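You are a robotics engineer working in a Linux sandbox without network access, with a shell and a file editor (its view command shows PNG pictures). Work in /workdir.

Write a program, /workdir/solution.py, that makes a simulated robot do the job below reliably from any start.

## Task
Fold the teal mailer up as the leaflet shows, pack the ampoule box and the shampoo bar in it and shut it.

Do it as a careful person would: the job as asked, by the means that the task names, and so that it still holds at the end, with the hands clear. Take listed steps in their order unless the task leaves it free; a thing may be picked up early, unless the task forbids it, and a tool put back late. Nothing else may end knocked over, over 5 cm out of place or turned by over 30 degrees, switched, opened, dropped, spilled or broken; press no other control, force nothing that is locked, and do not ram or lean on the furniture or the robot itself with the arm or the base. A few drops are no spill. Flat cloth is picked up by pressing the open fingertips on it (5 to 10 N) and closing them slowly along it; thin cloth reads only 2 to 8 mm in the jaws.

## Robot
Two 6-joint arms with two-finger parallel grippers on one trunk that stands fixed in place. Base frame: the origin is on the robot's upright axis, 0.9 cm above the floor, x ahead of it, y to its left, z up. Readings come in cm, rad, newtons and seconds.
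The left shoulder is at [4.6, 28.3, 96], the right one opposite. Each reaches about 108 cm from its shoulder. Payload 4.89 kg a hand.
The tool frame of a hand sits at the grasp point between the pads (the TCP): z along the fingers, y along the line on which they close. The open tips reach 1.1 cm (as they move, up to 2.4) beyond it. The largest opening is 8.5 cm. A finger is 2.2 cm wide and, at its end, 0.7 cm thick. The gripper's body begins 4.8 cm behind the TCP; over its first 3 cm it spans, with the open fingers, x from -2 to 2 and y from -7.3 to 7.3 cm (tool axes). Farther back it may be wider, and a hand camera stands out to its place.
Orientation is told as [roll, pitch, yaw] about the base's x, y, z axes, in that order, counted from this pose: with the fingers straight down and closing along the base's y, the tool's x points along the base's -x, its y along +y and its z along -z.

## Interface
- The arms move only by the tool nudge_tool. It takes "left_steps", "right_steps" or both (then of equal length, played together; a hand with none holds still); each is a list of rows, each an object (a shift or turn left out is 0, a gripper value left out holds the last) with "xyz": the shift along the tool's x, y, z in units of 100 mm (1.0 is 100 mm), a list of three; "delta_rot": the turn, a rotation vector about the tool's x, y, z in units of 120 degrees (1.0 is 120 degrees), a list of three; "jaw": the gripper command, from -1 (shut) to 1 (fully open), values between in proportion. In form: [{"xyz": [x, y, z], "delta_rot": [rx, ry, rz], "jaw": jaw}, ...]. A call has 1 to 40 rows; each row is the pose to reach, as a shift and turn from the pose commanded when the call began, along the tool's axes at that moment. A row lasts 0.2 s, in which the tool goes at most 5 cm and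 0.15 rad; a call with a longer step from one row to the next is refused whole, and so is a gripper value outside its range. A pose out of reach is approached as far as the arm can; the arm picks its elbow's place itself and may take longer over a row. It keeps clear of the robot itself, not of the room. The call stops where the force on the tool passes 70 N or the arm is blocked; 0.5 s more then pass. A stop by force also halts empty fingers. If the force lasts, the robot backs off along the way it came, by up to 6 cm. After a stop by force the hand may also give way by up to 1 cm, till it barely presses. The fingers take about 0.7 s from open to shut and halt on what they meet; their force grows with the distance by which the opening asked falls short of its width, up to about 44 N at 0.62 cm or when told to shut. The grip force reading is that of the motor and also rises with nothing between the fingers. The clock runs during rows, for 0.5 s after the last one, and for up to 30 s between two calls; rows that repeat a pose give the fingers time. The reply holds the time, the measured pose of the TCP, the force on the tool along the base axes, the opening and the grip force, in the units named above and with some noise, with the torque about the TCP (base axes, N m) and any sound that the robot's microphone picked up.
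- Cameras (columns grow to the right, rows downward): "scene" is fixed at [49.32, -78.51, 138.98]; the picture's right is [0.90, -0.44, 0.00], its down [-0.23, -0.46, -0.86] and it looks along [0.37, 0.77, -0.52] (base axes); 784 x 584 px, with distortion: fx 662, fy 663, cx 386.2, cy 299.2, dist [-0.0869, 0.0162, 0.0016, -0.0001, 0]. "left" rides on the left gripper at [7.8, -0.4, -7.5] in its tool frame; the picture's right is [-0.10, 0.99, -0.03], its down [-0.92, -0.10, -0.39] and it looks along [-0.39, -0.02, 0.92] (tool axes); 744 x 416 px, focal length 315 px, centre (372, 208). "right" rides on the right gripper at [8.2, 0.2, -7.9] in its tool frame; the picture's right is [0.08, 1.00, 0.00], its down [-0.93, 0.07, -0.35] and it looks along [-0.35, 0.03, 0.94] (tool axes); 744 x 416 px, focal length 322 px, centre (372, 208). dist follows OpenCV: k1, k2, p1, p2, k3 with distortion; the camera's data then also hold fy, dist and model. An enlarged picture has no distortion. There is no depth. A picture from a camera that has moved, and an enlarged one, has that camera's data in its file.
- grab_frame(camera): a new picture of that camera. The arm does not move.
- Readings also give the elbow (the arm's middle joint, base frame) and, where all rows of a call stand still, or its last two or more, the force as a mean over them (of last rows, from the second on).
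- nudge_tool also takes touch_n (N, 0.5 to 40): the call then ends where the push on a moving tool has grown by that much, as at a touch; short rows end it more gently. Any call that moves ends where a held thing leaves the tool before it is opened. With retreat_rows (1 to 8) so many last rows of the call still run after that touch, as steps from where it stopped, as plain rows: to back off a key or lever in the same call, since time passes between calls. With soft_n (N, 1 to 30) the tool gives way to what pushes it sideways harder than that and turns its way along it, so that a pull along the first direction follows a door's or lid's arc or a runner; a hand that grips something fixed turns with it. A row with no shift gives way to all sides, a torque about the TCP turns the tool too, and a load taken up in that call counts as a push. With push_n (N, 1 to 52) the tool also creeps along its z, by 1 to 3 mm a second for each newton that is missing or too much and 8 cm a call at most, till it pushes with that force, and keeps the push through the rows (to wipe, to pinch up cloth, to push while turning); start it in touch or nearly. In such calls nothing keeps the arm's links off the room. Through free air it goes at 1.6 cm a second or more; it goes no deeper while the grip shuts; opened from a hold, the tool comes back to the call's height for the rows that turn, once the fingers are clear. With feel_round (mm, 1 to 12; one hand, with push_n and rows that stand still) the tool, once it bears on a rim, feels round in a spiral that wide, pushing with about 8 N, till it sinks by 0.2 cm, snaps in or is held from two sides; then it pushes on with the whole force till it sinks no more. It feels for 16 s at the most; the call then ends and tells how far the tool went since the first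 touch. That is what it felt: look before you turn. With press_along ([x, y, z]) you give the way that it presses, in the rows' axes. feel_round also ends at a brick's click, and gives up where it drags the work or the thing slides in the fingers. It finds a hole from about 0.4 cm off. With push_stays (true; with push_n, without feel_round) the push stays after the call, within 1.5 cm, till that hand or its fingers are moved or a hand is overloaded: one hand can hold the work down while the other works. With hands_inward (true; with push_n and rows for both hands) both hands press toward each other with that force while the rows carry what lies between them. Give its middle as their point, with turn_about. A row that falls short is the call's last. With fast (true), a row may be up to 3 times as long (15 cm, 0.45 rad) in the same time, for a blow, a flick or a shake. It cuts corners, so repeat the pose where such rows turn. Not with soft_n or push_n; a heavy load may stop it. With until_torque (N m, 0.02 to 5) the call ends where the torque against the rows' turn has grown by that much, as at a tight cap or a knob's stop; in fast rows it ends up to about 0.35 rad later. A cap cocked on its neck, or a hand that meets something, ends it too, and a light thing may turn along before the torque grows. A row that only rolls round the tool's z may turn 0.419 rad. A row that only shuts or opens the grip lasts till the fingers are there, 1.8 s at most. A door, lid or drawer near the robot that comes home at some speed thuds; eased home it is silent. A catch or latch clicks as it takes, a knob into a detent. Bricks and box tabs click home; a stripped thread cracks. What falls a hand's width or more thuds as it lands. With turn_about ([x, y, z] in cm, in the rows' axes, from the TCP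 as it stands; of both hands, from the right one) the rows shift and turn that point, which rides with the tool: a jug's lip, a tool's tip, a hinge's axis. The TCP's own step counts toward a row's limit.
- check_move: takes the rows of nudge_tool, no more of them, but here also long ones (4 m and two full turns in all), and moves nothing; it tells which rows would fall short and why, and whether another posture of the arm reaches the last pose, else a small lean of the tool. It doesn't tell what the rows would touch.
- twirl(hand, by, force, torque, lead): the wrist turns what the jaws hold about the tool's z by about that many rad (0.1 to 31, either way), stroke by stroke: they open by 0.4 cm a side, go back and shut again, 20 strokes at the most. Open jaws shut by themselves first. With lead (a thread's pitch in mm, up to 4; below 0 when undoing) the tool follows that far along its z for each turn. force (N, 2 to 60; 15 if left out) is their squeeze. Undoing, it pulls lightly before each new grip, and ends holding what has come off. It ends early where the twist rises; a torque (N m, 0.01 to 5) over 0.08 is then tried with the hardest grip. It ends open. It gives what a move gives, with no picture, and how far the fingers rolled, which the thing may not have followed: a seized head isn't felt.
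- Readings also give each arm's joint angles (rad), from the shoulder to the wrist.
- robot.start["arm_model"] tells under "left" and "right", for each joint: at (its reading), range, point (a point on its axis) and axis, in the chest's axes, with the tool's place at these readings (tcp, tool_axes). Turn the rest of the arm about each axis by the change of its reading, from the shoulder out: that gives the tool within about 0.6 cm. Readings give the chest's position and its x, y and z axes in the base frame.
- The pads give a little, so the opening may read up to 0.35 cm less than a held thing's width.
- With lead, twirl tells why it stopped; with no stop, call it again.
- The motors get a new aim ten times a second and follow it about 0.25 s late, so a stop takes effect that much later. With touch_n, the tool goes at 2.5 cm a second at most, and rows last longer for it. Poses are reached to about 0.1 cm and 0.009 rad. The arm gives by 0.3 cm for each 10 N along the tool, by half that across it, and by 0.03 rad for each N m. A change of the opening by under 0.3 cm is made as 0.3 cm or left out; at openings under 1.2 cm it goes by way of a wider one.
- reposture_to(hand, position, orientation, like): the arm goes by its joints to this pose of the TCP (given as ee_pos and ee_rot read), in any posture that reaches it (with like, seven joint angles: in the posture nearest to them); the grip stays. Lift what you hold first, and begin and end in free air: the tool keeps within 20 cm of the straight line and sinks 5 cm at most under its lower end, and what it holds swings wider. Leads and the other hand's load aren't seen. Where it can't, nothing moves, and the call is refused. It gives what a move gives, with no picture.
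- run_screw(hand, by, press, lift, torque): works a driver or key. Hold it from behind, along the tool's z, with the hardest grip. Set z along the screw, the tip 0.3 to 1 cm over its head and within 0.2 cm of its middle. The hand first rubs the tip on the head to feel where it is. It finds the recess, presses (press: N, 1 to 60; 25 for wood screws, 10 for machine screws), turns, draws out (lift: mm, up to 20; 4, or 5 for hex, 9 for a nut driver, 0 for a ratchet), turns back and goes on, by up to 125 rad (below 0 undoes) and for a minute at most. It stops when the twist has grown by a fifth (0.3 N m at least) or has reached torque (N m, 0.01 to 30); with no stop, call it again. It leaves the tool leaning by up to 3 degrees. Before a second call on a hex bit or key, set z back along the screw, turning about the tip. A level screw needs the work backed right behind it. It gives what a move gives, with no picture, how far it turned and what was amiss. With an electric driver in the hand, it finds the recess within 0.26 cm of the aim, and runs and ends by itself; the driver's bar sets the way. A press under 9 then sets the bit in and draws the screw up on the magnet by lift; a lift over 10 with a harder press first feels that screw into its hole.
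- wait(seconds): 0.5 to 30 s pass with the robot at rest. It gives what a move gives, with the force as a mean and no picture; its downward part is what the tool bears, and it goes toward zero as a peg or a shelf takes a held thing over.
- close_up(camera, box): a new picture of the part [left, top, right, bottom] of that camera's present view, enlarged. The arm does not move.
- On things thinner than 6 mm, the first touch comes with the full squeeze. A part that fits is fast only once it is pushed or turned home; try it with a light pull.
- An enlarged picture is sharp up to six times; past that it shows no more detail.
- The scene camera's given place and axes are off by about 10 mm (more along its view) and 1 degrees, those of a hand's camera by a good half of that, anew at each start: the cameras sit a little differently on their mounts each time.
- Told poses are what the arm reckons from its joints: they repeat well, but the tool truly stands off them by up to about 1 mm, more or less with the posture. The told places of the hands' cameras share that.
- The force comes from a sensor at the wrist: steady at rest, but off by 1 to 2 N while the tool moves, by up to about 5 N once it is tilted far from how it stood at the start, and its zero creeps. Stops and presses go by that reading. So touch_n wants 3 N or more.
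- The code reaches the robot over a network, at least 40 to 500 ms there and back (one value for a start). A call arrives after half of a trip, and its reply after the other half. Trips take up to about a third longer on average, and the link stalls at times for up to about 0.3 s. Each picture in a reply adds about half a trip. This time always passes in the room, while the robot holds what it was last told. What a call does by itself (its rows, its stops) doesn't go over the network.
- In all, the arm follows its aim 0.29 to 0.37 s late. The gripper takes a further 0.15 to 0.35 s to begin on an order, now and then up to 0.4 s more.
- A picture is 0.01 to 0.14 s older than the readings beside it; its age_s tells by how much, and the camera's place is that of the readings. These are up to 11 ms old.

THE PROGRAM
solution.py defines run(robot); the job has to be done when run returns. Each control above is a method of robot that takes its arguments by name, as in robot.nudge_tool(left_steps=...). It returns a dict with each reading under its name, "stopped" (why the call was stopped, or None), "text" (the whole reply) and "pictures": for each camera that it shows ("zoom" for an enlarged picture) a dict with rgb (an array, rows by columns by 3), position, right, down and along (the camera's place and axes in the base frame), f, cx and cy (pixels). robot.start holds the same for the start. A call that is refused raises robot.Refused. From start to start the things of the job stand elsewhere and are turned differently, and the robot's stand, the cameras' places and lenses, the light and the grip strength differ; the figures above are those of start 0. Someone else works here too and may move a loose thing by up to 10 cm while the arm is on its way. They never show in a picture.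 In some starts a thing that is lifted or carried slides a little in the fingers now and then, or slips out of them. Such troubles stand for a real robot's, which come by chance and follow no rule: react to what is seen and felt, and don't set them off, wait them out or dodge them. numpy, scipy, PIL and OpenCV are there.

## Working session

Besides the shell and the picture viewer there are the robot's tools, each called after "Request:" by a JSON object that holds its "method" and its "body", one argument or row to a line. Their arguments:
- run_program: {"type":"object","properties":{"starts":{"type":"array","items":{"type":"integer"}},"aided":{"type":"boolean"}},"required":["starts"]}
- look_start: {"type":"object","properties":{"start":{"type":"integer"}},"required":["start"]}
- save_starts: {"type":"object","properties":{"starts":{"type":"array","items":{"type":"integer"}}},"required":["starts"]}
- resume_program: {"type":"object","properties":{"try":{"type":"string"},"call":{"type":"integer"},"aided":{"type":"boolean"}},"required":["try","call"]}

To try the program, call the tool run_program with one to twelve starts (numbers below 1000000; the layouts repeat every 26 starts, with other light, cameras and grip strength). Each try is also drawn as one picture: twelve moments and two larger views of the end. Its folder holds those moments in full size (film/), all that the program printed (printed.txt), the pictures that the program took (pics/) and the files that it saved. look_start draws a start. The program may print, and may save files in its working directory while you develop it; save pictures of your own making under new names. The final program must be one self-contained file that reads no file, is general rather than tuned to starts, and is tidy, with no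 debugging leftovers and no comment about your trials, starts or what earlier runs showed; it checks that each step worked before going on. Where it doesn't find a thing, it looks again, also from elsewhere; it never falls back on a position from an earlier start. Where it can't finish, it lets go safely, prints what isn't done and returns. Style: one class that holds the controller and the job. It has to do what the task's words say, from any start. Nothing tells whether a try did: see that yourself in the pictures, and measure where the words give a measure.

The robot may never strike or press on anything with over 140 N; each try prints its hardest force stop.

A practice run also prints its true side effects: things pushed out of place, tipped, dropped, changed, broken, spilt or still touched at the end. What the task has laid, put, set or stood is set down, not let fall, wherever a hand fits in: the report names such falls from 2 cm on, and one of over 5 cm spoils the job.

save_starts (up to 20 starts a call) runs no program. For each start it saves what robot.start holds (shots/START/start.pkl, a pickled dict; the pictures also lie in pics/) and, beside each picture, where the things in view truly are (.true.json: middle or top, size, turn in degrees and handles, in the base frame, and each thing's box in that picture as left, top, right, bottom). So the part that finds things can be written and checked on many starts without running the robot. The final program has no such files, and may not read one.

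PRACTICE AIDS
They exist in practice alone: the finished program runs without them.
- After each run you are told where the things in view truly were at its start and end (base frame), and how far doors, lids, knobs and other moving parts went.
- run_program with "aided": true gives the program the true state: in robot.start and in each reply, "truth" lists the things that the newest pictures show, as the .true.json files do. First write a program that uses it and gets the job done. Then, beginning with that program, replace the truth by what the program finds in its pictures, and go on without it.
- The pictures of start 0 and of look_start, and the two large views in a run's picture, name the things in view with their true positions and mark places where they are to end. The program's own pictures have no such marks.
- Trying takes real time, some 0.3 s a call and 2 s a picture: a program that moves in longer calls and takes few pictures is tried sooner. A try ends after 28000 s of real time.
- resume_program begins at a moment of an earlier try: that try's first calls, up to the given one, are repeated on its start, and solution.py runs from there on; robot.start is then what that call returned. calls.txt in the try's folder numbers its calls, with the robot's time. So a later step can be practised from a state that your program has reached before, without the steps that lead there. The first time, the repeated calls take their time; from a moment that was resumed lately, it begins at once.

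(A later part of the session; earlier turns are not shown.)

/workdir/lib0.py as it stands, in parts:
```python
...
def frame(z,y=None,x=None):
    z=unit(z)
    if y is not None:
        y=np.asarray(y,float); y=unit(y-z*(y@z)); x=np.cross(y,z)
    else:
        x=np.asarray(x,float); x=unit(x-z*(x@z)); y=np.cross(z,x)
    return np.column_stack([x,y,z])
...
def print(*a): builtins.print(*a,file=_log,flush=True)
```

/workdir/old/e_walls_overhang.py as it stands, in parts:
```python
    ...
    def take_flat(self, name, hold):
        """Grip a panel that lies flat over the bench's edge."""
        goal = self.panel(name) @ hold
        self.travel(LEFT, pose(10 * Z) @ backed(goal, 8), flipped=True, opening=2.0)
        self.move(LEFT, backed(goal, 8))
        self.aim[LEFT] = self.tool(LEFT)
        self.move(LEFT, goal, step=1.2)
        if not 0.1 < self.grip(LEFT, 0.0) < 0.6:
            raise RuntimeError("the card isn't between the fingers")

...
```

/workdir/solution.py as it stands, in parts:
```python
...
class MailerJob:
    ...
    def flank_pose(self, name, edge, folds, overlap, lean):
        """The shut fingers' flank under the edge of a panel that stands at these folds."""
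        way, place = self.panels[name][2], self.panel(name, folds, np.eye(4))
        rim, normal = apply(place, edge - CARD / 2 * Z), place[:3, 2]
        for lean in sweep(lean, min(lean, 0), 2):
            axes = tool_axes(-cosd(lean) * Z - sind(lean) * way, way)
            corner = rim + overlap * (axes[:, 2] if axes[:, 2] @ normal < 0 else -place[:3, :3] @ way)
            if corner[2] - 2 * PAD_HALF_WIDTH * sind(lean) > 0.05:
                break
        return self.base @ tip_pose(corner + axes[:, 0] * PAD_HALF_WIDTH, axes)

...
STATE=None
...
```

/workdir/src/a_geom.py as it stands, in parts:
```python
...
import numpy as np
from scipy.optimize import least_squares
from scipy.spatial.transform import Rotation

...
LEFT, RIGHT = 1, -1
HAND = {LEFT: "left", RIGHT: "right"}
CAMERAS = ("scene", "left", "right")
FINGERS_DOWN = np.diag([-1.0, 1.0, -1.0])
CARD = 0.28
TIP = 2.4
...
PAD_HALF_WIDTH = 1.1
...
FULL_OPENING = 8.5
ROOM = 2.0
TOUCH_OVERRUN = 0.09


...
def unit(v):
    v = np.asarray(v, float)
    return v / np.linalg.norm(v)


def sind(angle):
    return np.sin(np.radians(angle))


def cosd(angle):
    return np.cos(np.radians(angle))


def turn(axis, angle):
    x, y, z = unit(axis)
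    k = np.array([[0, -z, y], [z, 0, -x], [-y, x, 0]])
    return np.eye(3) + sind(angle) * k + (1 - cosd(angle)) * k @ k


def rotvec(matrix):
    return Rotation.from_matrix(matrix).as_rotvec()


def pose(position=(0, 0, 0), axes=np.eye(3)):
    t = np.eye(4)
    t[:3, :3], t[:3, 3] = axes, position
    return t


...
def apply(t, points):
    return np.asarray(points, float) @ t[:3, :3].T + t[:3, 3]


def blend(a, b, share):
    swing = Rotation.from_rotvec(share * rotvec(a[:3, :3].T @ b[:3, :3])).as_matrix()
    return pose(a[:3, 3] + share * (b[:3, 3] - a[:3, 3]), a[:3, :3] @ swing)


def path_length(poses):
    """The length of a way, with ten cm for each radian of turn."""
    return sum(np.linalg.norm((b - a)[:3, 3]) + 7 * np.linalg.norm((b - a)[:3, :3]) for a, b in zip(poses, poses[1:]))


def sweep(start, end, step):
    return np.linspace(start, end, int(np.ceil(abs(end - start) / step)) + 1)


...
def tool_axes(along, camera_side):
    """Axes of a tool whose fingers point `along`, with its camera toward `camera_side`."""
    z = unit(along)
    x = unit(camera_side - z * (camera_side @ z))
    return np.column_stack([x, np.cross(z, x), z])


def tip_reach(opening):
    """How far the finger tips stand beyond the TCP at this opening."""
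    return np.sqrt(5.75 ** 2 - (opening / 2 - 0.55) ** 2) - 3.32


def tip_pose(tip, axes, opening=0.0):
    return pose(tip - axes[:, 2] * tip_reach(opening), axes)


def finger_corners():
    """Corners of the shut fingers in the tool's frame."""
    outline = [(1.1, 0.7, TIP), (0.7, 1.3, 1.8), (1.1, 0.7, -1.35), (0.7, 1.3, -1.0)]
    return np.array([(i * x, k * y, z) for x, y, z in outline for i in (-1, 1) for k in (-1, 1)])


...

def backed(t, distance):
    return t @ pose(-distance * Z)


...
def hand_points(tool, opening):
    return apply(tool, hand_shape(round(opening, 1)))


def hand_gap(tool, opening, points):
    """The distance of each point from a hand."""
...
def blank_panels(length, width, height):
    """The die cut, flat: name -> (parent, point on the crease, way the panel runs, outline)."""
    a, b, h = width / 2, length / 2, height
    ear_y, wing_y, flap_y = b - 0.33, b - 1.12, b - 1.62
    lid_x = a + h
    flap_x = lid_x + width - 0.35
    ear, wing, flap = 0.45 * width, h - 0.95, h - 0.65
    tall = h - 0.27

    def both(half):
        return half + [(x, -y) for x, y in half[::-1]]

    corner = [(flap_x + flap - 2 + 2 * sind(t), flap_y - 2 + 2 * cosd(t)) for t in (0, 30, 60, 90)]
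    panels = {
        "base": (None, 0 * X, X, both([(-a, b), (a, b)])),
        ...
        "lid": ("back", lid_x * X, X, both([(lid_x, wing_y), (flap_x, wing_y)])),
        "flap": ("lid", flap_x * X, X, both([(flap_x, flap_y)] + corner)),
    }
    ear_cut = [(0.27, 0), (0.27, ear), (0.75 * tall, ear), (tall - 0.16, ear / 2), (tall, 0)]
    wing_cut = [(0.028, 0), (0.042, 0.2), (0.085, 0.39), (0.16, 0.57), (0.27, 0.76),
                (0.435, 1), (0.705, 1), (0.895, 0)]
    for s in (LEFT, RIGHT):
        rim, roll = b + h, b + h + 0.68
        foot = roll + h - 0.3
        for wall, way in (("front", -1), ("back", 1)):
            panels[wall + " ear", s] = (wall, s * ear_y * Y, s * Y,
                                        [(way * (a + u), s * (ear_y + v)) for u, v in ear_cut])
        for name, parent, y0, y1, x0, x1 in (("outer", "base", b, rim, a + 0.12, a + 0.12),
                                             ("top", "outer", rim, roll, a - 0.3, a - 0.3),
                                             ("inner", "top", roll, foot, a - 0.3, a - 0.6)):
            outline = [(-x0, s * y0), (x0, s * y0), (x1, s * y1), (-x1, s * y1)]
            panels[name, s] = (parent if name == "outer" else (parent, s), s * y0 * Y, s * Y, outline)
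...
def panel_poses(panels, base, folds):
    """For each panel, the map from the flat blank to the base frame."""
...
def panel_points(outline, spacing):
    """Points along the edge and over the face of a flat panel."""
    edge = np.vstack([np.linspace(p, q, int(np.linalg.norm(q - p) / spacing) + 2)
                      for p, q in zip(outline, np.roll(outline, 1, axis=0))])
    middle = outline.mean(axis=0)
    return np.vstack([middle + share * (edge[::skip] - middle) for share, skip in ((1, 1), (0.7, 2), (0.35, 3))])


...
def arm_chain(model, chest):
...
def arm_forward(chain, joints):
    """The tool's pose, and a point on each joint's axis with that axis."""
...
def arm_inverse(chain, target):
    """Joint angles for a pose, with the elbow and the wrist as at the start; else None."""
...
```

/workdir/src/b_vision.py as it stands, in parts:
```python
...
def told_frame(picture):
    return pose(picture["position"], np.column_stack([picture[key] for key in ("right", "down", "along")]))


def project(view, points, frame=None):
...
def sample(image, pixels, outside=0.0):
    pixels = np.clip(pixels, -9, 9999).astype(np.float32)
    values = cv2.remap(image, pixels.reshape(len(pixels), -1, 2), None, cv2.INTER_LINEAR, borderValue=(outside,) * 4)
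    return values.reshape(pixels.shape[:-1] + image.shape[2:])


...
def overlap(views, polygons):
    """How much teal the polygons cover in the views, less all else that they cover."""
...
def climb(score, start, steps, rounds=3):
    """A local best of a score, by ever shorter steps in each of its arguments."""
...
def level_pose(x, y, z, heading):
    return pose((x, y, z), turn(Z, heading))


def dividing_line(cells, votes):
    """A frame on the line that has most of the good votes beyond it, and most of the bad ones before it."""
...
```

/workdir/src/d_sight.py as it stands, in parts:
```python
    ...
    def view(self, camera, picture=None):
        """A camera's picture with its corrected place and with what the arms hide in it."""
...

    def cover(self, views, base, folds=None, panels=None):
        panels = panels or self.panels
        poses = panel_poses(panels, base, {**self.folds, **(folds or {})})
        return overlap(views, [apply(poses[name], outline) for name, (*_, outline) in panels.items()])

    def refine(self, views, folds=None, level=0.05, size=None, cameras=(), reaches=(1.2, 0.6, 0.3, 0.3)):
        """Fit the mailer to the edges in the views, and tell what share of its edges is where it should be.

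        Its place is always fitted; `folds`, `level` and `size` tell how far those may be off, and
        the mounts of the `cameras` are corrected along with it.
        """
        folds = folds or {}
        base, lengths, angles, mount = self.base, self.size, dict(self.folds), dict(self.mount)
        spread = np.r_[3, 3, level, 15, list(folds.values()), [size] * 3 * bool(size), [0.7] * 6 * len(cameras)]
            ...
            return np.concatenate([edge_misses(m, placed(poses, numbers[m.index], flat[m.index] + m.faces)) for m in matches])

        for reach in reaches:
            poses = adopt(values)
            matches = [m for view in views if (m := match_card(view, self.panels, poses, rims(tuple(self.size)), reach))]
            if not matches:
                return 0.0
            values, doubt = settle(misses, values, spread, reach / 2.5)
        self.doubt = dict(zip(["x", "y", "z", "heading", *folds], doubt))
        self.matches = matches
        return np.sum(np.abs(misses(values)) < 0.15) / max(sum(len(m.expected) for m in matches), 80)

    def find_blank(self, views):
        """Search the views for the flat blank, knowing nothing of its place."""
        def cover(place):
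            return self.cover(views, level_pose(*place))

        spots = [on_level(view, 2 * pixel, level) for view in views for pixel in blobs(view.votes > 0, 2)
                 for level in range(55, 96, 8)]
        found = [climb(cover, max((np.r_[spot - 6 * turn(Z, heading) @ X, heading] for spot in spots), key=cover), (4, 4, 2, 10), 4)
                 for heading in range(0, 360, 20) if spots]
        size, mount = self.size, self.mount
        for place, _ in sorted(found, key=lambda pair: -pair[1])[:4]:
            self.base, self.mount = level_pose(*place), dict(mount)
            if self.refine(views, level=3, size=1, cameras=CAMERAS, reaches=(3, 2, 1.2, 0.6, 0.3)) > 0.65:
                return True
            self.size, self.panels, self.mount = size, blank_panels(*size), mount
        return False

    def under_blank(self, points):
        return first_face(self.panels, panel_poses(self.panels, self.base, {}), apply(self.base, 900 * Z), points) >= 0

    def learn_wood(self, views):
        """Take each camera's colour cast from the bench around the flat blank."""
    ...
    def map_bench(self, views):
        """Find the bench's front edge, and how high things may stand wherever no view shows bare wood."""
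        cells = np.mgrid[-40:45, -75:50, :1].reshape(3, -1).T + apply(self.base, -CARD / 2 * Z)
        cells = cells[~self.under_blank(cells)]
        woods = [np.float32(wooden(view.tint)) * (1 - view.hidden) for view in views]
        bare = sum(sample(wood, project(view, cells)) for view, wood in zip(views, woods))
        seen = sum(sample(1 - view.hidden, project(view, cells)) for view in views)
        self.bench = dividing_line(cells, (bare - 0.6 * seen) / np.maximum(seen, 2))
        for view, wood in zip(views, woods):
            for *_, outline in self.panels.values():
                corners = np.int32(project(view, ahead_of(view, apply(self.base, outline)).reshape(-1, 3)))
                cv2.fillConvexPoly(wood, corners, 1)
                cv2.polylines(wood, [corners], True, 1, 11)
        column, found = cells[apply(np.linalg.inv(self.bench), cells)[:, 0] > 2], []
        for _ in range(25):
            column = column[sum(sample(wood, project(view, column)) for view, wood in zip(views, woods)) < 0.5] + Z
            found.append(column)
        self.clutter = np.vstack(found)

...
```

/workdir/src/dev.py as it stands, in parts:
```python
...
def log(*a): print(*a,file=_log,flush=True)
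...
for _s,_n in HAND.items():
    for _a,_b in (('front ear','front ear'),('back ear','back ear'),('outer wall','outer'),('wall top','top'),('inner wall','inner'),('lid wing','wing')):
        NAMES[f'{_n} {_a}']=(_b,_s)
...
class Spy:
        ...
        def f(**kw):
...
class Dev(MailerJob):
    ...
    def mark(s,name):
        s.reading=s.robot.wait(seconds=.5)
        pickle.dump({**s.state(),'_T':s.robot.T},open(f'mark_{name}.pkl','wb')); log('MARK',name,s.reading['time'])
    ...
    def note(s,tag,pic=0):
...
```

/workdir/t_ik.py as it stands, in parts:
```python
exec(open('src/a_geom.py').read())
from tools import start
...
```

```bash
cd /workdir && mkdir -p old/v1 && cp src/*.py old/v1/ && mv x[2-8]*.py old/v1/ && python3 - <<'E'
import re
p='src/a_geom.py'; s=open(p).read()
s=s.replace("from scipy.optimize import least_squares\n","from scipy.spatial import cKDTree\n")
s=s.replace("TOUCH_OVERRUN = 0.09\n","TOUCH_OVERRUN = 0.04\nLOW_THINGS = 3\nHANDLE = (\"back ear\", LEFT)\n")
s=s.replace("b - 0.33, b - 1.12, b - 1.62","b - 0.33, b - 1.12, b - 1.66").replace("0.45 * width, h - 0.95, h - 0.65","0.45 * width + 0.05, h - 0.98, h - 0.68").replace("foot = roll + h - 0.3","foot = roll + h - 0.24")
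s=s.replace('''def tip_reach(opening):''','''def leaning(toward, lean):
    """Axes of a tool that points down, with its body and its camera leaning to one side."""
    return tool_axes(-cosd(lean) * Z - sind(lean) * toward, toward)


def tip_reach(opening):''')
s=s.replace('''def finger_corners():''','''def holding_pose(x, y, toward, lean, opening):
    """The pose in which the finger tips stand on flat card."""
    return tip_pose(np.array([x, y, CARD / 2 + PAD_HALF_WIDTH * sind(lean)]), leaning(toward, lean), opening)


def finger_corners():''')
s=s.replace('''def path_length(poses):''','''def distance(a, b):
    return np.linalg.norm((a - b)[:3, 3])


def path_length(poses):''').replace("sum(np.linalg.norm((b - a)[:3, 3]) + 7 *","sum(distance(a, b) + 7 *")
s=s.replace('''def backed(t, distance):
    return t @ pose(-distance * Z)''','''def backed(t, length):
    return t @ pose(-length * Z)''')
open(p,'w').write(s.rstrip('\n')+'\n')
E
cat > src/c_motion.py <<'E'


class MailerJob:
    """The controller of both arms and the steps of the job."""

    def __init__(self, robot):
        self.robot = robot
        self.reading = robot.start
        chest = np.array(robot.start["chest position"])
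        self.chain = {s: arm_chain(robot.start["arm_model"][HAND[s]], chest) for s in HAND}
        self.aim = {s: self.tool(s) for s in HAND}
        self.rig = {s: np.linalg.inv(self.aim[s]) @ told_frame(robot.start["pictures"][HAND[s]]) for s in HAND}
        self.mount = {camera: np.eye(4) for camera in CAMERAS}
        self.wood = {camera: np.float32([-0.05, -0.2]) for camera in CAMERAS}
        self.size = np.array([19.0, 11.0, 7.0])
        self.panels = blank_panels(*self.size)
        self.bench = None
        self.base = None
        self.folds = {}
        self.clutter = np.zeros((0, 3))
        self.pressing = None
        self.loaded = None

    # ------------------------------------------------------------ readings

    def read(self, side, name):
        return np.array(self.reading[f"{HAND[side]}_{name}"], float)

    def tool(self, side):
        axes = Rotation.from_euler("xyz", self.read(side, "ee_rot")).as_matrix() @ FINGERS_DOWN
        return pose(self.read(side, "ee_pos"), axes)

    def joints(self, side):
        return np.delete(self.read(side, "joint angles"), 2)

    def opening(self, side):
        return float(np.clip(self.read(side, "opening"), 0, FULL_OPENING))

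    def homeward(self, side, point):
        """The level way from a point to an arm's shoulder."""
        return unit((self.chain[side]["point"][0] - point) * (1, 1, 0))

    def reaches(self, side, poses, spare=0.0):
        """Whether an arm can take all these poses, with some reach to spare."""
        return all(arm_inverse(self.chain[side], pose(-more * self.homeward(side, t[:3, 3])) @ t) is not None
                   for t in poses for more in {spare, 0.0})

    # ------------------------------------------------------------ motion

    def follow(self, side, poses, step=3.0, swing=8.0, opening=None, rest=0, **options):
        """Move through the poses in rows of at most `step` cm and `swing` degrees.

        Returns False where the move was stopped on the way.
        """
        path = [self.aim[side]]
        for goal in poses:
            last = path[-1]
            angle = np.degrees(np.linalg.norm(rotvec(last[:3, :3].T @ goal[:3, :3])))
            count = int(np.ceil(max(distance(goal, last) / step, angle / swing, 1e-6)))
            path += [blend(last, goal, (i + 1) / count) for i in range(count)]
        path = path[1:] + [path[-1]] * rest
        self.pressing = None if self.pressing == side else self.pressing
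        for first in range(0, len(path), 40):
            part = path[first:first + 40]
            jaw = {} if opening is None else {"jaw": float(np.clip(2 * opening / FULL_OPENING - 1, -1, 1))}
            rows = [{"xyz": (shift[:3, 3] / 10).tolist(), "delta_rot": (np.degrees(rotvec(shift[:3, :3])) / 120).tolist(), **jaw}
                    for shift in np.linalg.inv(self.aim[side]) @ np.array(part)]
            self.reading = self.robot.nudge_tool(**{HAND[side] + "_steps": rows}, **options)
            stopped = self.reading["stopped"]
            exact = not (stopped or "push_n" in options or "out of reach" in self.reading["text"])
            self.aim[side] = part[-1] if exact else self.tool(side)
            if stopped and "left the tool" in stopped and self.loaded != side:
                row = re.search(r"row (\d+)", stopped)
                done = first + (int(row.group(1)) if row else len(part)) - 1
                return self.follow(side, path[done:], step, swing, opening, **options)
            if stopped:
                return False
        return True

    def move(self, side, *poses, **options):
        if not self.follow(side, poses, **options) or distance(self.aim[side], poses[-1]) > 1:
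            raise RuntimeError(f"the {HAND[side]} hand was stopped on its way")

    def work(self, side, *poses, **options):
        """Move through poses that are given in the mailer's frame."""
        self.move(side, *self.base @ np.array(poses), **options)

    def shifted(self, side, shift):
        """A hand's pose, shifted along the mailer's axes."""
        return pose(self.base[:3, :3] @ shift) @ self.aim[side]

    def touch(self, side, shift, force=3.5):
        """Feel along the mailer's axes, and tell whether something was met."""
        return not self.follow(side, [self.shifted(side, shift)], step=0.07, touch_n=force)

    def grip(self, side, opening):
        self.follow(side, [], opening=opening, rest=1)
        return self.opening(side)

    def wait(self, seconds):
        self.reading = self.robot.wait(seconds=seconds)

    # ------------------------------------------------------------ ways through free air

    def obstacles(self, side):
        """Points on all that this hand has to keep clear of."""
        other = hand_points(self.aim[-side], self.opening(-side))
        return np.vstack([other, apply(self.base, self.card_points()), self.clutter])

    def clearance(self, tool, opening, points):
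        near = points[np.linalg.norm(points - apply(tool, -12 * Z), axis=1) < 25]
        depth, _, height = hand_points(np.linalg.inv(self.bench) @ tool, opening).T
        return min(np.maximum(height, -depth).min(), hand_gap(tool, opening, near).min(initial=9.0))

    def swing_path(self, side, start, goal):
        """Poses on a straight line, turning the way that the joints' ranges allow."""
        chain = self.chain[side]
        first, last = arm_inverse(chain, start), arm_inverse(chain, goal)
        if first is None or last is None:
            return None
        count = int(max(np.abs(last - first).max() / 0.2, distance(goal, start) / 3)) + 2
        path = [pose(blend(start, goal, share)[:3, 3], arm_forward(chain, first + share * (last - first))[0][:3, :3])
                for share in np.linspace(0, 1, count)[1:-1]]
        return path + [goal] if self.reaches(side, path) else None

    def ways_out(self, side, end, opening, points):
        """Free poses that a straight move links with this one, each with the room left on that move."""
        own = self.clearance(end, opening, points)
        ways = [(end, 0.0)]
        for way in (Z, -end[:3, 2], unit(side * self.base[:3, 1] + 0.3 * Z), unit(Z - self.base[:3, 0])):
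            spare = 0.0
            for length in range(2, 29, 2):
                place = pose(length * way) @ end
                if not self.reaches(side, [place]):
                    break
                room = self.clearance(place, opening, points)
                spare = min(spare, room - min(own - 0.3, ROOM))
                if length % 6 == 4 and room > min(own, ROOM):
                    ways.append((place, spare))
        return own, ways

    def travel(self, side, goal, opening=None):
        """Go through free air by the shortest way that keeps clear of things."""
        start, points = self.tool(side), self.obstacles(side)
        before = self.opening(side)
        after = before if opening is None else opening
        (room_first, firsts), (room_last, lasts) = (self.ways_out(side, start, before, points),
                                                    self.ways_out(side, goal, after, points))
        routes = sorted(itertools.product(firsts, lasts),
                        key=lambda route: path_length([start, route[0][0], route[1][0], goal]))
        best, best_spare = None, -np.inf
        for (first, spare_first), (last, spare_last) in routes:
            spare = min(spare_first, spare_last, -ROOM * (first is start and self.pressing == side))
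            path = self.swing_path(side, first, last) if spare > best_spare else None
            for tool in path or []:
                wanted = min(ROOM, room_first - 0.3 + 0.3 * path_length([start, tool]),
                             room_last - 0.3 + 0.3 * path_length([tool, goal]))
                spare = min(spare, self.clearance(tool, after, points) - wanted)
                if spare <= best_spare:
                    break
            if path and spare > best_spare:
                best, best_spare = (first, path), spare
            if best_spare >= 0:
                break
        if best is None or best_spare < -ROOM:
            raise RuntimeError(f"the {HAND[side]} hand has no free way to {np.round(goal[:3, 3])}")
        self.note("travel %.1f %.0f" % (best_spare, path_length([start, best[0], *best[1], goal]))) if best_spare < 0 else 0
        self.aim[side] = start
        if best[0] is not start:
            self.move(side, best[0], step=4.0)
        pause = [best[0]] * (5 if abs(after - before) > 1 else 0)
        self.move(side, *pause, *best[1], goal, step=4.5, swing=8.4, opening=opening)

    def approach(self, side, goal, opening=None):
        """Go to a pose in the mailer's frame, and follow the mailer if it has been moved meanwhile."""
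        for _ in range(3):
            self.travel(side, self.base @ goal, opening)
            self.look(side)
            if distance(self.aim[side], self.base @ goal) < 0.8:
                return
        raise RuntimeError("the mailer doesn't stay where it was seen")

    def step_back(self, side):
        """Take a hand to its own side of the mailer, from where its camera overlooks it."""
        length, _, height = self.size
        for toward in (side * Y, unit(side * Y - X)):
            goal = self.base @ pose((length / 2 + 14) * toward + (-3, 0, height + 10), leaning(toward, 22))
            if self.reaches(side, [goal]):
                break
        if distance(self.aim[side], goal) > 3:
            self.travel(side, goal)

    # ------------------------------------------------------------ the mailer's state

    def panel(self, name, folds=None):
        """Where a panel is in the mailer's frame, or where it would be with these folds."""
        return panel_poses(self.panels, np.eye(4), {**self.folds, **(folds or {})})[name]

    def card_points(self):
        poses = panel_poses(self.panels, np.eye(4), self.folds)
        return np.vstack([apply(poses[name], panel_points(outline, 0.9)) for name, (*_, outline) in self.panels.items()])

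    def depth(self, points):
        """How far behind the bench's front edge the points lie."""
        return (points - self.bench[:3, 3]) @ self.bench[:3, 0]
E
python3 - <<'E'
p='/workdir/src/d_sight.py'; s=open(p).read()
s=s.lstrip('\n'); s='\n'+s
s=s.replace('''    def cover(self, views, base, folds=None, panels=None):
        panels = panels or self.panels
        poses = panel_poses(panels, base, {**self.folds, **(folds or {})})
        return overlap(views, [apply(poses[name], outline) for name, (*_, outline) in panels.items()])
''','''    def cover(self, views, base, folds=None):
        poses = panel_poses(self.panels, base, {**self.folds, **(folds or {})})
        return overlap(views, [apply(poses[name], outline) for name, (*_, outline) in self.panels.items()])
''')
s=s.replace("folds=None, level=0.05, size=None, cameras=(), reaches=(1.2, 0.6, 0.3, 0.3)","folds=None, level=0.001, size=None, cameras=(), reaches=(2, 1.2, 0.6, 0.3, 0.3)")
s=s.replace("        self.doubt = dict(zip([\"x\", \"y\", \"z\", \"heading\", *folds], doubt))\n        self.matches = matches\n","        self.doubt = dict(zip([\"x\", \"y\", \"z\", \"heading\", *folds], doubt))\n        self.matches = matches\n")
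s=s.replace('''    def find_blank(self''','''    def search(self, views, bent):
        """Match the mailer's outline with the teal in the views, by its place and by some of its folds."""
        def state(values):
            return self.base @ level_pose(*values[:2], 0, values[2]), dict(zip(bent, values[3:]))

        found = [climb(lambda values: self.cover(views, *state(values)), [x, y, 0] + [self.folds[name] for name in bent],
                       [3, 3, 12] + [24] * len(bent)) for x, y in ((0, 0), (7, 0), (-7, 0), (0, 7), (0, -7))]
        self.base, folds = state(max(found, key=lambda pair: pair[1])[0])
        self.folds.update(folds)

    def look(self, side, bent=None):
        """Measure the mailer's place and folds; `bent` holds a guess for each crease that was just worked.

        If the cameras can't make it out, this hand looks from elsewhere.
        """
        bent = bent or {}
        base, folds = self.base, {**self.folds, **bent}
        spread = {name: 25 if name in bent else 3 for name in folds}
        for around in (None, 0, 60 * side):
            if around is not None:
                self.aim_camera(side, apply(base, 4 * Z), 38, around)
            views = [self.view(camera) for camera in CAMERAS]
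            for lost in (False, True):
                self.folds = dict(folds)
                if lost:
                    self.search(views, bent)
                share = self.refine(views, spread)
                self.note("look %.2f" % share)
                if share > 0.55:
                    return
                self.base, self.folds = base, dict(folds)
        raise RuntimeError("the mailer can't be made out")

    def find_blank(self''')
a=s.index("        column, found = cells[apply"); 
s=s[:a]+'''        heights, column = np.zeros(grid.shape[1:], np.uint8), np.flatnonzero(beside & (self.depth(cells) > 2))
        for height in range(25):
            clear = sum(sample(wood, project(view, cells[column] + height * Z)) for view, wood in zip(views, woods))
            column = column[clear < 0.5]
            heights.flat[column] = height + 1
            if not len(column):
                break
        self.clutter = hull_points(heights) + cells[0]

    def aim_camera(self, side, target, range_, around=0):
        """Aim a hand's camera at a point, from the arm's side turned by `around`."""
        homeward = self.homeward(side, target)
        for lean in range(0, 60, 10):
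            axes = tool_axes(-cosd(lean) * Z - sind(lean) * homeward, turn(Z, around) @ homeward)
            goal = pose(target - axes @ apply(self.rig[side], (0, -0.15 * range_, range_)), axes)
            if self.reaches(side, [goal], 2) and self.clearance(goal, FULL_OPENING, self.obstacles(side)) > ROOM:
                return self.travel(side, goal, opening=FULL_OPENING)

    def view_from(self, side, target, range_, around=0):
        self.aim_camera(side, target, range_, around)
        return self.view(HAND[side])

    def park(self, side):
        """Take a hand well to its own side of the mailer."""
        across = side * max(side * self.base[1, 3] + 40, 25)
        self.travel(side, pose((50, across, self.base[2, 3] + 24), FINGERS_DOWN))

    def assume_level(self):
        """Until the bench is mapped, take it to reach everywhere at the blank's height."""
        self.bench = pose((self.base[2, 3] - CARD / 2) * Z)

    def feel_level(self):
        """Touch the flat blank to learn the height of the bench."""
        above = tip_pose(apply(self.base, (0, 3, 1.2)), FINGERS_DOWN)
        self.travel(LEFT, pose(3 * Z) @ above, opening=0.0)
        self.move(LEFT, above, step=1.0)
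        if not self.touch(LEFT, -3 * Z):
            raise RuntimeError("the blank wasn't felt where it was seen")
        self.base[2, 3] = self.aim[LEFT][2, 3] - TIP + TOUCH_OVERRUN - CARD / 2
        self.move(LEFT, self.shifted(LEFT, 8 * Z))

    def survey(self, attempt):
        """Find and measure the blank, calibrate the cameras on it and map the bench."""
        first = [self.view(camera) for camera in CAMERAS]
        if not self.find_blank(first):
            raise RuntimeError("the flat mailer isn't in sight")
        self.assume_level()
        middle = apply(self.base, 4 * X)
        self.park(RIGHT)
        views = [self.view_from(LEFT, middle, *place) for place in ((36, -75), (42, 0), (28, 75))]
        self.refine(views, level=2, size=0.5, cameras=["left"])
        self.assume_level()
        self.feel_level()
        views.append(self.view("left"))
        self.park(LEFT)
        views.append(self.view("scene"))
        views += [self.view_from(RIGHT, middle, *place) for place in ((36, 75), (42, 0), (28, -75))]
        share = self.refine(views, size=0.5, cameras=CAMERAS, reaches=(3, 2, 1.2, 0.6, 0.3, 0.2))
        self.note("calibrated %.2f" % share)
        views.append(self.view("scene"))
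        self.learn_wood(views)
        self.map_bench(views)
        return share > 0.65
'''
s=s.replace('''        cells = np.mgrid[-40:45, -75:50, :1].reshape(3, -1).T + apply(self.base, -CARD / 2 * Z)
        cells = cells[~self.under_blank(cells)]
''','''        grid = np.mgrid[-40:45, -75:50]
        cells = np.c_[grid.reshape(2, -1).T, np.zeros(grid[0].size)] + apply(self.base, -CARD / 2 * Z)
        beside = ~self.under_blank(cells)
''').replace("dividing_line(cells, (bare - 0.6 * seen) / np.maximum(seen, 2))","dividing_line(cells[beside], ((bare - 0.6 * seen) / np.maximum(seen, 2))[beside])")
open(p,'w').write(s)
p='/workdir/src/b_vision.py'; s=open(p).read()
s+='''

def hull_points(heights):
    """Points on the outside of a height map. Views from aside make a wide, flat thing into a mound: those are cut down."""
    def within(mask, core, rim):
        return cv2.dilate(cv2.erode(np.uint8(mask), np.ones((core, core))), np.ones((rim, rim))) > 0

    mound = within(heights > 0, 7, 17) & ~within(heights > 20, 7, 13)
    heights = np.where(mound, np.minimum(heights, LOW_THINGS), heights) * within(heights > 0, 2, 3)
    levels = np.arange(heights.max() + 1)
    lowest = cv2.erode(heights, np.ones((3, 3)))
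    return np.argwhere((lowest[..., None] <= levels) & (levels <= heights[..., None]) & (heights[..., None] > 0))
'''
open(p,'w').write('\n'+'\n'+s.lstrip('\n'))
E
cat > src/e_walls.py <<'E'

    # ------------------------------------------------------------ holding and moving the mailer

    def bear_on(self, side, goal, opening):
        """Press a hand's finger tips down on the mailer and leave them there."""
        if self.pressing == side and distance(self.tool(side), self.base @ goal) < 1.5:
            return
        self.step_back(-side)
        self.approach(side, pose(2 * Z) @ goal, opening)
        self.work(side, pose(0.3 * Z) @ goal, step=0.6)
        self.follow(side, [], rest=10, push_n=35, push_stays=True, press_along=(-goal[2, :3]).tolist())
        self.pressing = side
        self.look(-side)
        if self.read(side, "force")[2] < 15 or distance(self.tool(side), self.base @ goal) > 1.5:
            raise RuntimeError(f"the {HAND[side]} hand doesn't hold the mailer down")

    def pinch(self, side, before, hold, opening):
        """Take a panel between the fingers."""
        self.step_back(-side)
        self.approach(side, before, opening)
        self.work(side, before, hold, step=1.5)
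        if not 0.1 < self.grip(side, 0.0) < 0.7:
            raise RuntimeError("the card isn't between the fingers")

    def handles(self):
        """The grips from above by which the mailer can be slid."""
        length, width, height = self.size
        if self.folds.get("front", 0) > 60:
            return [(side, self.panel("front") @ tip_pose(np.array([3.4 - width / 2 - height, 3.0 * side, 0]), tool_axes(X, side * Y)))
                    for side in HAND]
        tip = np.array([width / 2 + 3.0, length / 2 + 1.6, 0])
        return [(LEFT, self.panel(HANDLE) @ tip_pose(tip, tool_axes(0.35 * X - Y, -X)))]

    def arrange(self, needs, inside=(), outside=()):
        """Slide the mailer, if need be, to the nearest free place that suits the next step.

        There each hand reaches the poses that it `needs`; the points `inside` lie on the bench
        and those `outside` beyond its edge.
        """
        card, clutter = self.card_points()[::2], cKDTree(self.clutter)
        inside, outside = np.vstack([(-4, 0, 0), (0, 5, 0), (0, -5, 0), *inside]), np.reshape(outside, (-1, 3))
        hands = np.vstack([hand_points(t, 4.0)[::5] for poses in needs.values() for t in poses])

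        def free(base, points, room):
            return np.isinf(clutter.query(apply(base, points), distance_upper_bound=room)[0]).all()

        def suits(base, spare):
            return ((self.depth(apply(base, inside)) > spare / 2).all() and (self.depth(apply(base, outside)) < -spare / 2).all()
                    and all(self.reaches(side, base @ np.array(poses), 1 + spare) for side, poses in needs.items())
                    and free(base, card, 1 + spare) and free(base, hands, 1 + spare))

        if suits(self.base, 0.0):
            return
        room = min(1.5, clutter.query(apply(self.base, card))[0].min() - 0.3)
        shifts = np.mgrid[-22:16, -44:40:2, -80:81:5].reshape(3, -1).T
        for x, y, angle in shifts[np.argsort(np.linalg.norm(shifts * (1, 1, 0.3), axis=1))]:
            goal = pose(self.bench[:3, :3] @ (x, y, 0)) @ self.base @ level_pose(0, 0, 0, angle)
            if suits(goal, 1.5):
                way = np.array([blend(self.base, goal, share) for share in np.linspace(0, 1, 9)])
                for side, hold in self.handles():
                    if self.reaches(side, [*way @ hold, *way @ backed(hold, 7)]) and all(free(base, card, room) for base in way):
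                        self.note("carry %d %d %d" % (x, y, angle))
                        return self.carry(side, hold, goal)
        raise RuntimeError("there is no free place on the bench to work on the mailer")

    def carry(self, side, hold, goal):
        self.pinch(side, backed(hold, 7), hold, 3.0)
        start, self.base = self.base, goal
        if side * (goal - start)[1, 3] < 0:
            self.step_back(-side)
        self.move(side, *[pose(0.1 * Z) @ blend(start, goal, share) @ hold for share in np.linspace(0, 1, 9)], goal @ hold,
                  step=1.5, swing=5)
        self.grip(side, 3.0)
        self.work(side, backed(hold, 7))
        self.step_back(side)
        self.look(side)

    # ------------------------------------------------------------ lifting flat panels

    def edge_pose(self, name, edge):
        """The shut finger tips on the bench, a little outside an edge of the flat card."""
        outward = self.panels[name][2]
        return tip_pose(edge + outward * (PAD_HALF_WIDTH + 0.8) - CARD / 2 * Z, leaning(outward, 0))

    def lift_edge(self, side, name, edge, radius, force, angle):
        """Press the fingers' flank against a flat panel's edge and lift it by friction."""
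        outward, beside = self.panels[name][2], self.edge_pose(name, edge)
        self.travel(side, self.base @ pose(2 * Z) @ beside, opening=0.0)
        self.work(side, pose(0.4 * Z) @ beside, step=0.8)
        self.touch(side, -0.7 * Z)
        self.move(side, self.shifted(side, 0.06 * Z))
        if not self.touch(side, -1.8 * outward):
            raise RuntimeError("the card's edge wasn't felt")
        self.note("edge %s" % ((np.linalg.inv(self.base) @ self.aim[side] - beside)[:3, 3] + 0.8 * outward).round(2))
        self.move(side, self.shifted(side, -outward * force / 40), step=0.3)
        self.follow(side, [], rest=4, push_n=force, press_along=[-1, 0, 0])
        arc = [self.shifted(side, radius * (sind(a) * Z + (cosd(a) - 1) * outward)) for a in sweep(0, angle, 3)]
        self.follow(side, arc, push_n=force, press_along=[-1, 0, 0])
        self.note("lifted")

    def flank_pose(self, name, edge, folds, overlap, lean, floor=0.05):
        """The shut fingers' flank under the edge of a panel that stands at these folds."""
        way, place = self.panels[name][2], self.panel(name, folds)
        rim, normal = apply(place, edge - CARD / 2 * Z), place[:3, 2]
        for lean in sweep(lean, 0, 2):
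            axes = leaning(way, lean)
            corner = rim + overlap * (axes[:, 2] if axes[:, 2] @ normal < 0 else -place[:3, :3] @ way)
            if corner[2] - 2 * PAD_HALF_WIDTH * sind(lean) > floor:
                break
        return tip_pose(corner + axes[:, 0] * PAD_HALF_WIDTH, axes)

    def push_through(self, side, entry, path, seconds, back):
        """Push along a path, stay at its end while the crease gives, and return over the last `back` poses."""
        self.travel(side, self.base @ entry[0], opening=0.0)
        self.work(side, *entry, *path, step=1.5)
        self.wait(seconds)
        self.note("pushed")
        self.work(side, *path[:-back - 1:-1], step=2.5)

    # ------------------------------------------------------------ the front and back walls

    def raise_handle(self, attempt):
        """Bend up the left back ear, as a handle for the flat blank and for the back wall."""
        length, width, _ = self.size
        edge = np.array([width / 2 + 2.4, length / 2 - 0.28 + 0.45 * width, 0])
        homeward = self.homeward(RIGHT, self.base[:3, 3]) @ self.base[:3, :3]
        holds = [holding_pose(x, 3 - length / 2, homeward, lean, 6.0) for x, lean in ((1.5, 25), (0, 35), (-2, 43))]
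        self.bear_on(RIGHT, next((hold for hold in holds if self.reaches(RIGHT, [self.base @ hold], 2)), holds[-1]), 6.0)
        if self.folds.get(HANDLE, 0) < 12:
            self.lift_edge(LEFT, HANDLE, edge, 0.45 * width, 9 + 3 * attempt, 55)
            self.move(LEFT, self.shifted(LEFT, 4 * Y + 2 * Z))
            self.look(LEFT, {HANDLE: 18})
        if self.folds[HANDLE] > 12:
            path = [self.flank_pose(HANDLE, edge, {HANDLE: fold}, np.interp(fold, (12, 40), (0.6, 1.2)), np.interp(fold, (60, 130), (30, 10)))
                    for fold in sweep(self.folds[HANDLE] - 2, 118 + 8 * attempt, 6)]
            self.push_through(LEFT, [pose(2 * Y + 3 * Z) @ path[0], pose(1.5 * Y) @ path[0]], path, 1.5, 12)
            self.move(LEFT, self.shifted(LEFT, 3 * Y + 2 * Z))
            self.step_back(LEFT)
            self.look(LEFT, {HANDLE: 55})
        return self.folds[HANDLE] > 45

    def raise_front(self, attempt):
        """Let the front wall overhang the bench, and push it up from below and far over."""
        _, width, height = self.size
        edge, start = np.array([-width / 2 - height, 2.3, 0]), self.folds.get("front", 0)
        path = [self.flank_pose("front", edge, {"front": fold}, 1.2, np.interp(fold, (30, 130), (40, 10)), -np.inf)
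                for fold in sweep(start - 3, 149 + 3 * attempt, 6)]
        hold = holding_pose(width / 2 - 1.5, 1.5, -Y, 40, 0.0)
        self.arrange({LEFT: path[::5], RIGHT: [hold]}, outside=[edge + 1.5 * X + y * Y for y in (-1, 1) if start < 30])
        self.bear_on(RIGHT, hold, 0.0)
        self.push_through(LEFT, [pose(3 * Z - 3 * X) @ path[0], pose(-2 * X) @ path[0]], path, 8, 13)
        self.step_back(LEFT)
        self.look(LEFT, {"front": 86, ("front ear", LEFT): -8, ("front ear", RIGHT): -8})
        return self.folds["front"] > 78

    def raise_back(self, attempt):
        """Take the handle with a slanting grip that keeps clear of the lid's wing, and turn the back wall far over."""
        length, width, height = self.size
        start, ear, end = self.folds.get("back", 0), self.folds[HANDLE], 148 + 3 * attempt
        hold = tip_pose(np.array([width / 2 + 2.3, length / 2 - 0.33 + min(height - 5.1, 0.45 * width - 2.9), 0]), tool_axes(-X - Y, Y - X))

        def steered(*angles):
            return [self.panel(HANDLE, {"back": fold, HANDLE: np.interp(fold, (30, 90, 130, 152), (ear, 0, 0, -21))}) @ hold
                    for fold in sweep(*angles, 5)]

        before, release = self.panel(HANDLE) @ pose(5.5 * Y) @ hold, backed(steered(87, 87)[0], 8)
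        self.arrange({LEFT: [before, *steered(start, end)[::3], release]}, inside=[(-width / 2, 3, 0)])
        self.pinch(LEFT, before, self.panel(HANDLE) @ hold, 2.0)
        self.work(LEFT, *steered(start, 60))
        self.note("half", 1)
        self.work(LEFT, *steered(60, end))
        self.wait(8)
        self.note("over", 1)
        self.work(LEFT, *steered(end, 87))
        self.folds.update({"back": 84, HANDLE: 0, ("back ear", RIGHT): 0, "lid": 0, "flap": 0})
        self.grip(LEFT, 4.0)
        self.work(LEFT, release)
        self.step_back(LEFT)
        self.look(LEFT, {"back": 84, HANDLE: 0, ("back ear", RIGHT): 0})
        return self.folds["back"] > 76
E
mv src/f_sides.py src/g_lid.py /tmp/
python3 - <<'E'
p='/workdir/src/dev.py'; s=open(p).read()
s+='''    def do(s,step,*a,tries=2):
        for k in range(tries):
            try:
                ok=step(*a,k); s.note(f'== {step.__name__}{a} {k} {ok}')
                if ok: return
            except (RuntimeError,s.robot.Refused) as e:
                s.note(f'== {step.__name__}{a} {k} EXC {e} '+'<'.join(f'{f.name}' for f in traceback.extract_tb(e.__traceback__)[:0:-1]),1); break
        print('FAILED',step.__name__,a); raise Stop
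class Stop(Exception): pass
def run(robot):
    try: main(Dev(robot,STATE))
    except Stop: pass
'''
open(p,'w').write(s)
E
cat > x1.py <<'E'
def main(j):
    j.do(j.survey); log(j.size,j.robot.T['teal mailer']['size']); j.mark('survey')
    j.do(j.raise_handle); j.mark('handle')
    j.do(j.raise_front); j.mark('front')
    j.do(j.raise_back); j.mark('back')
E
python3 build.py x1.py
```

```text
(no output)
```

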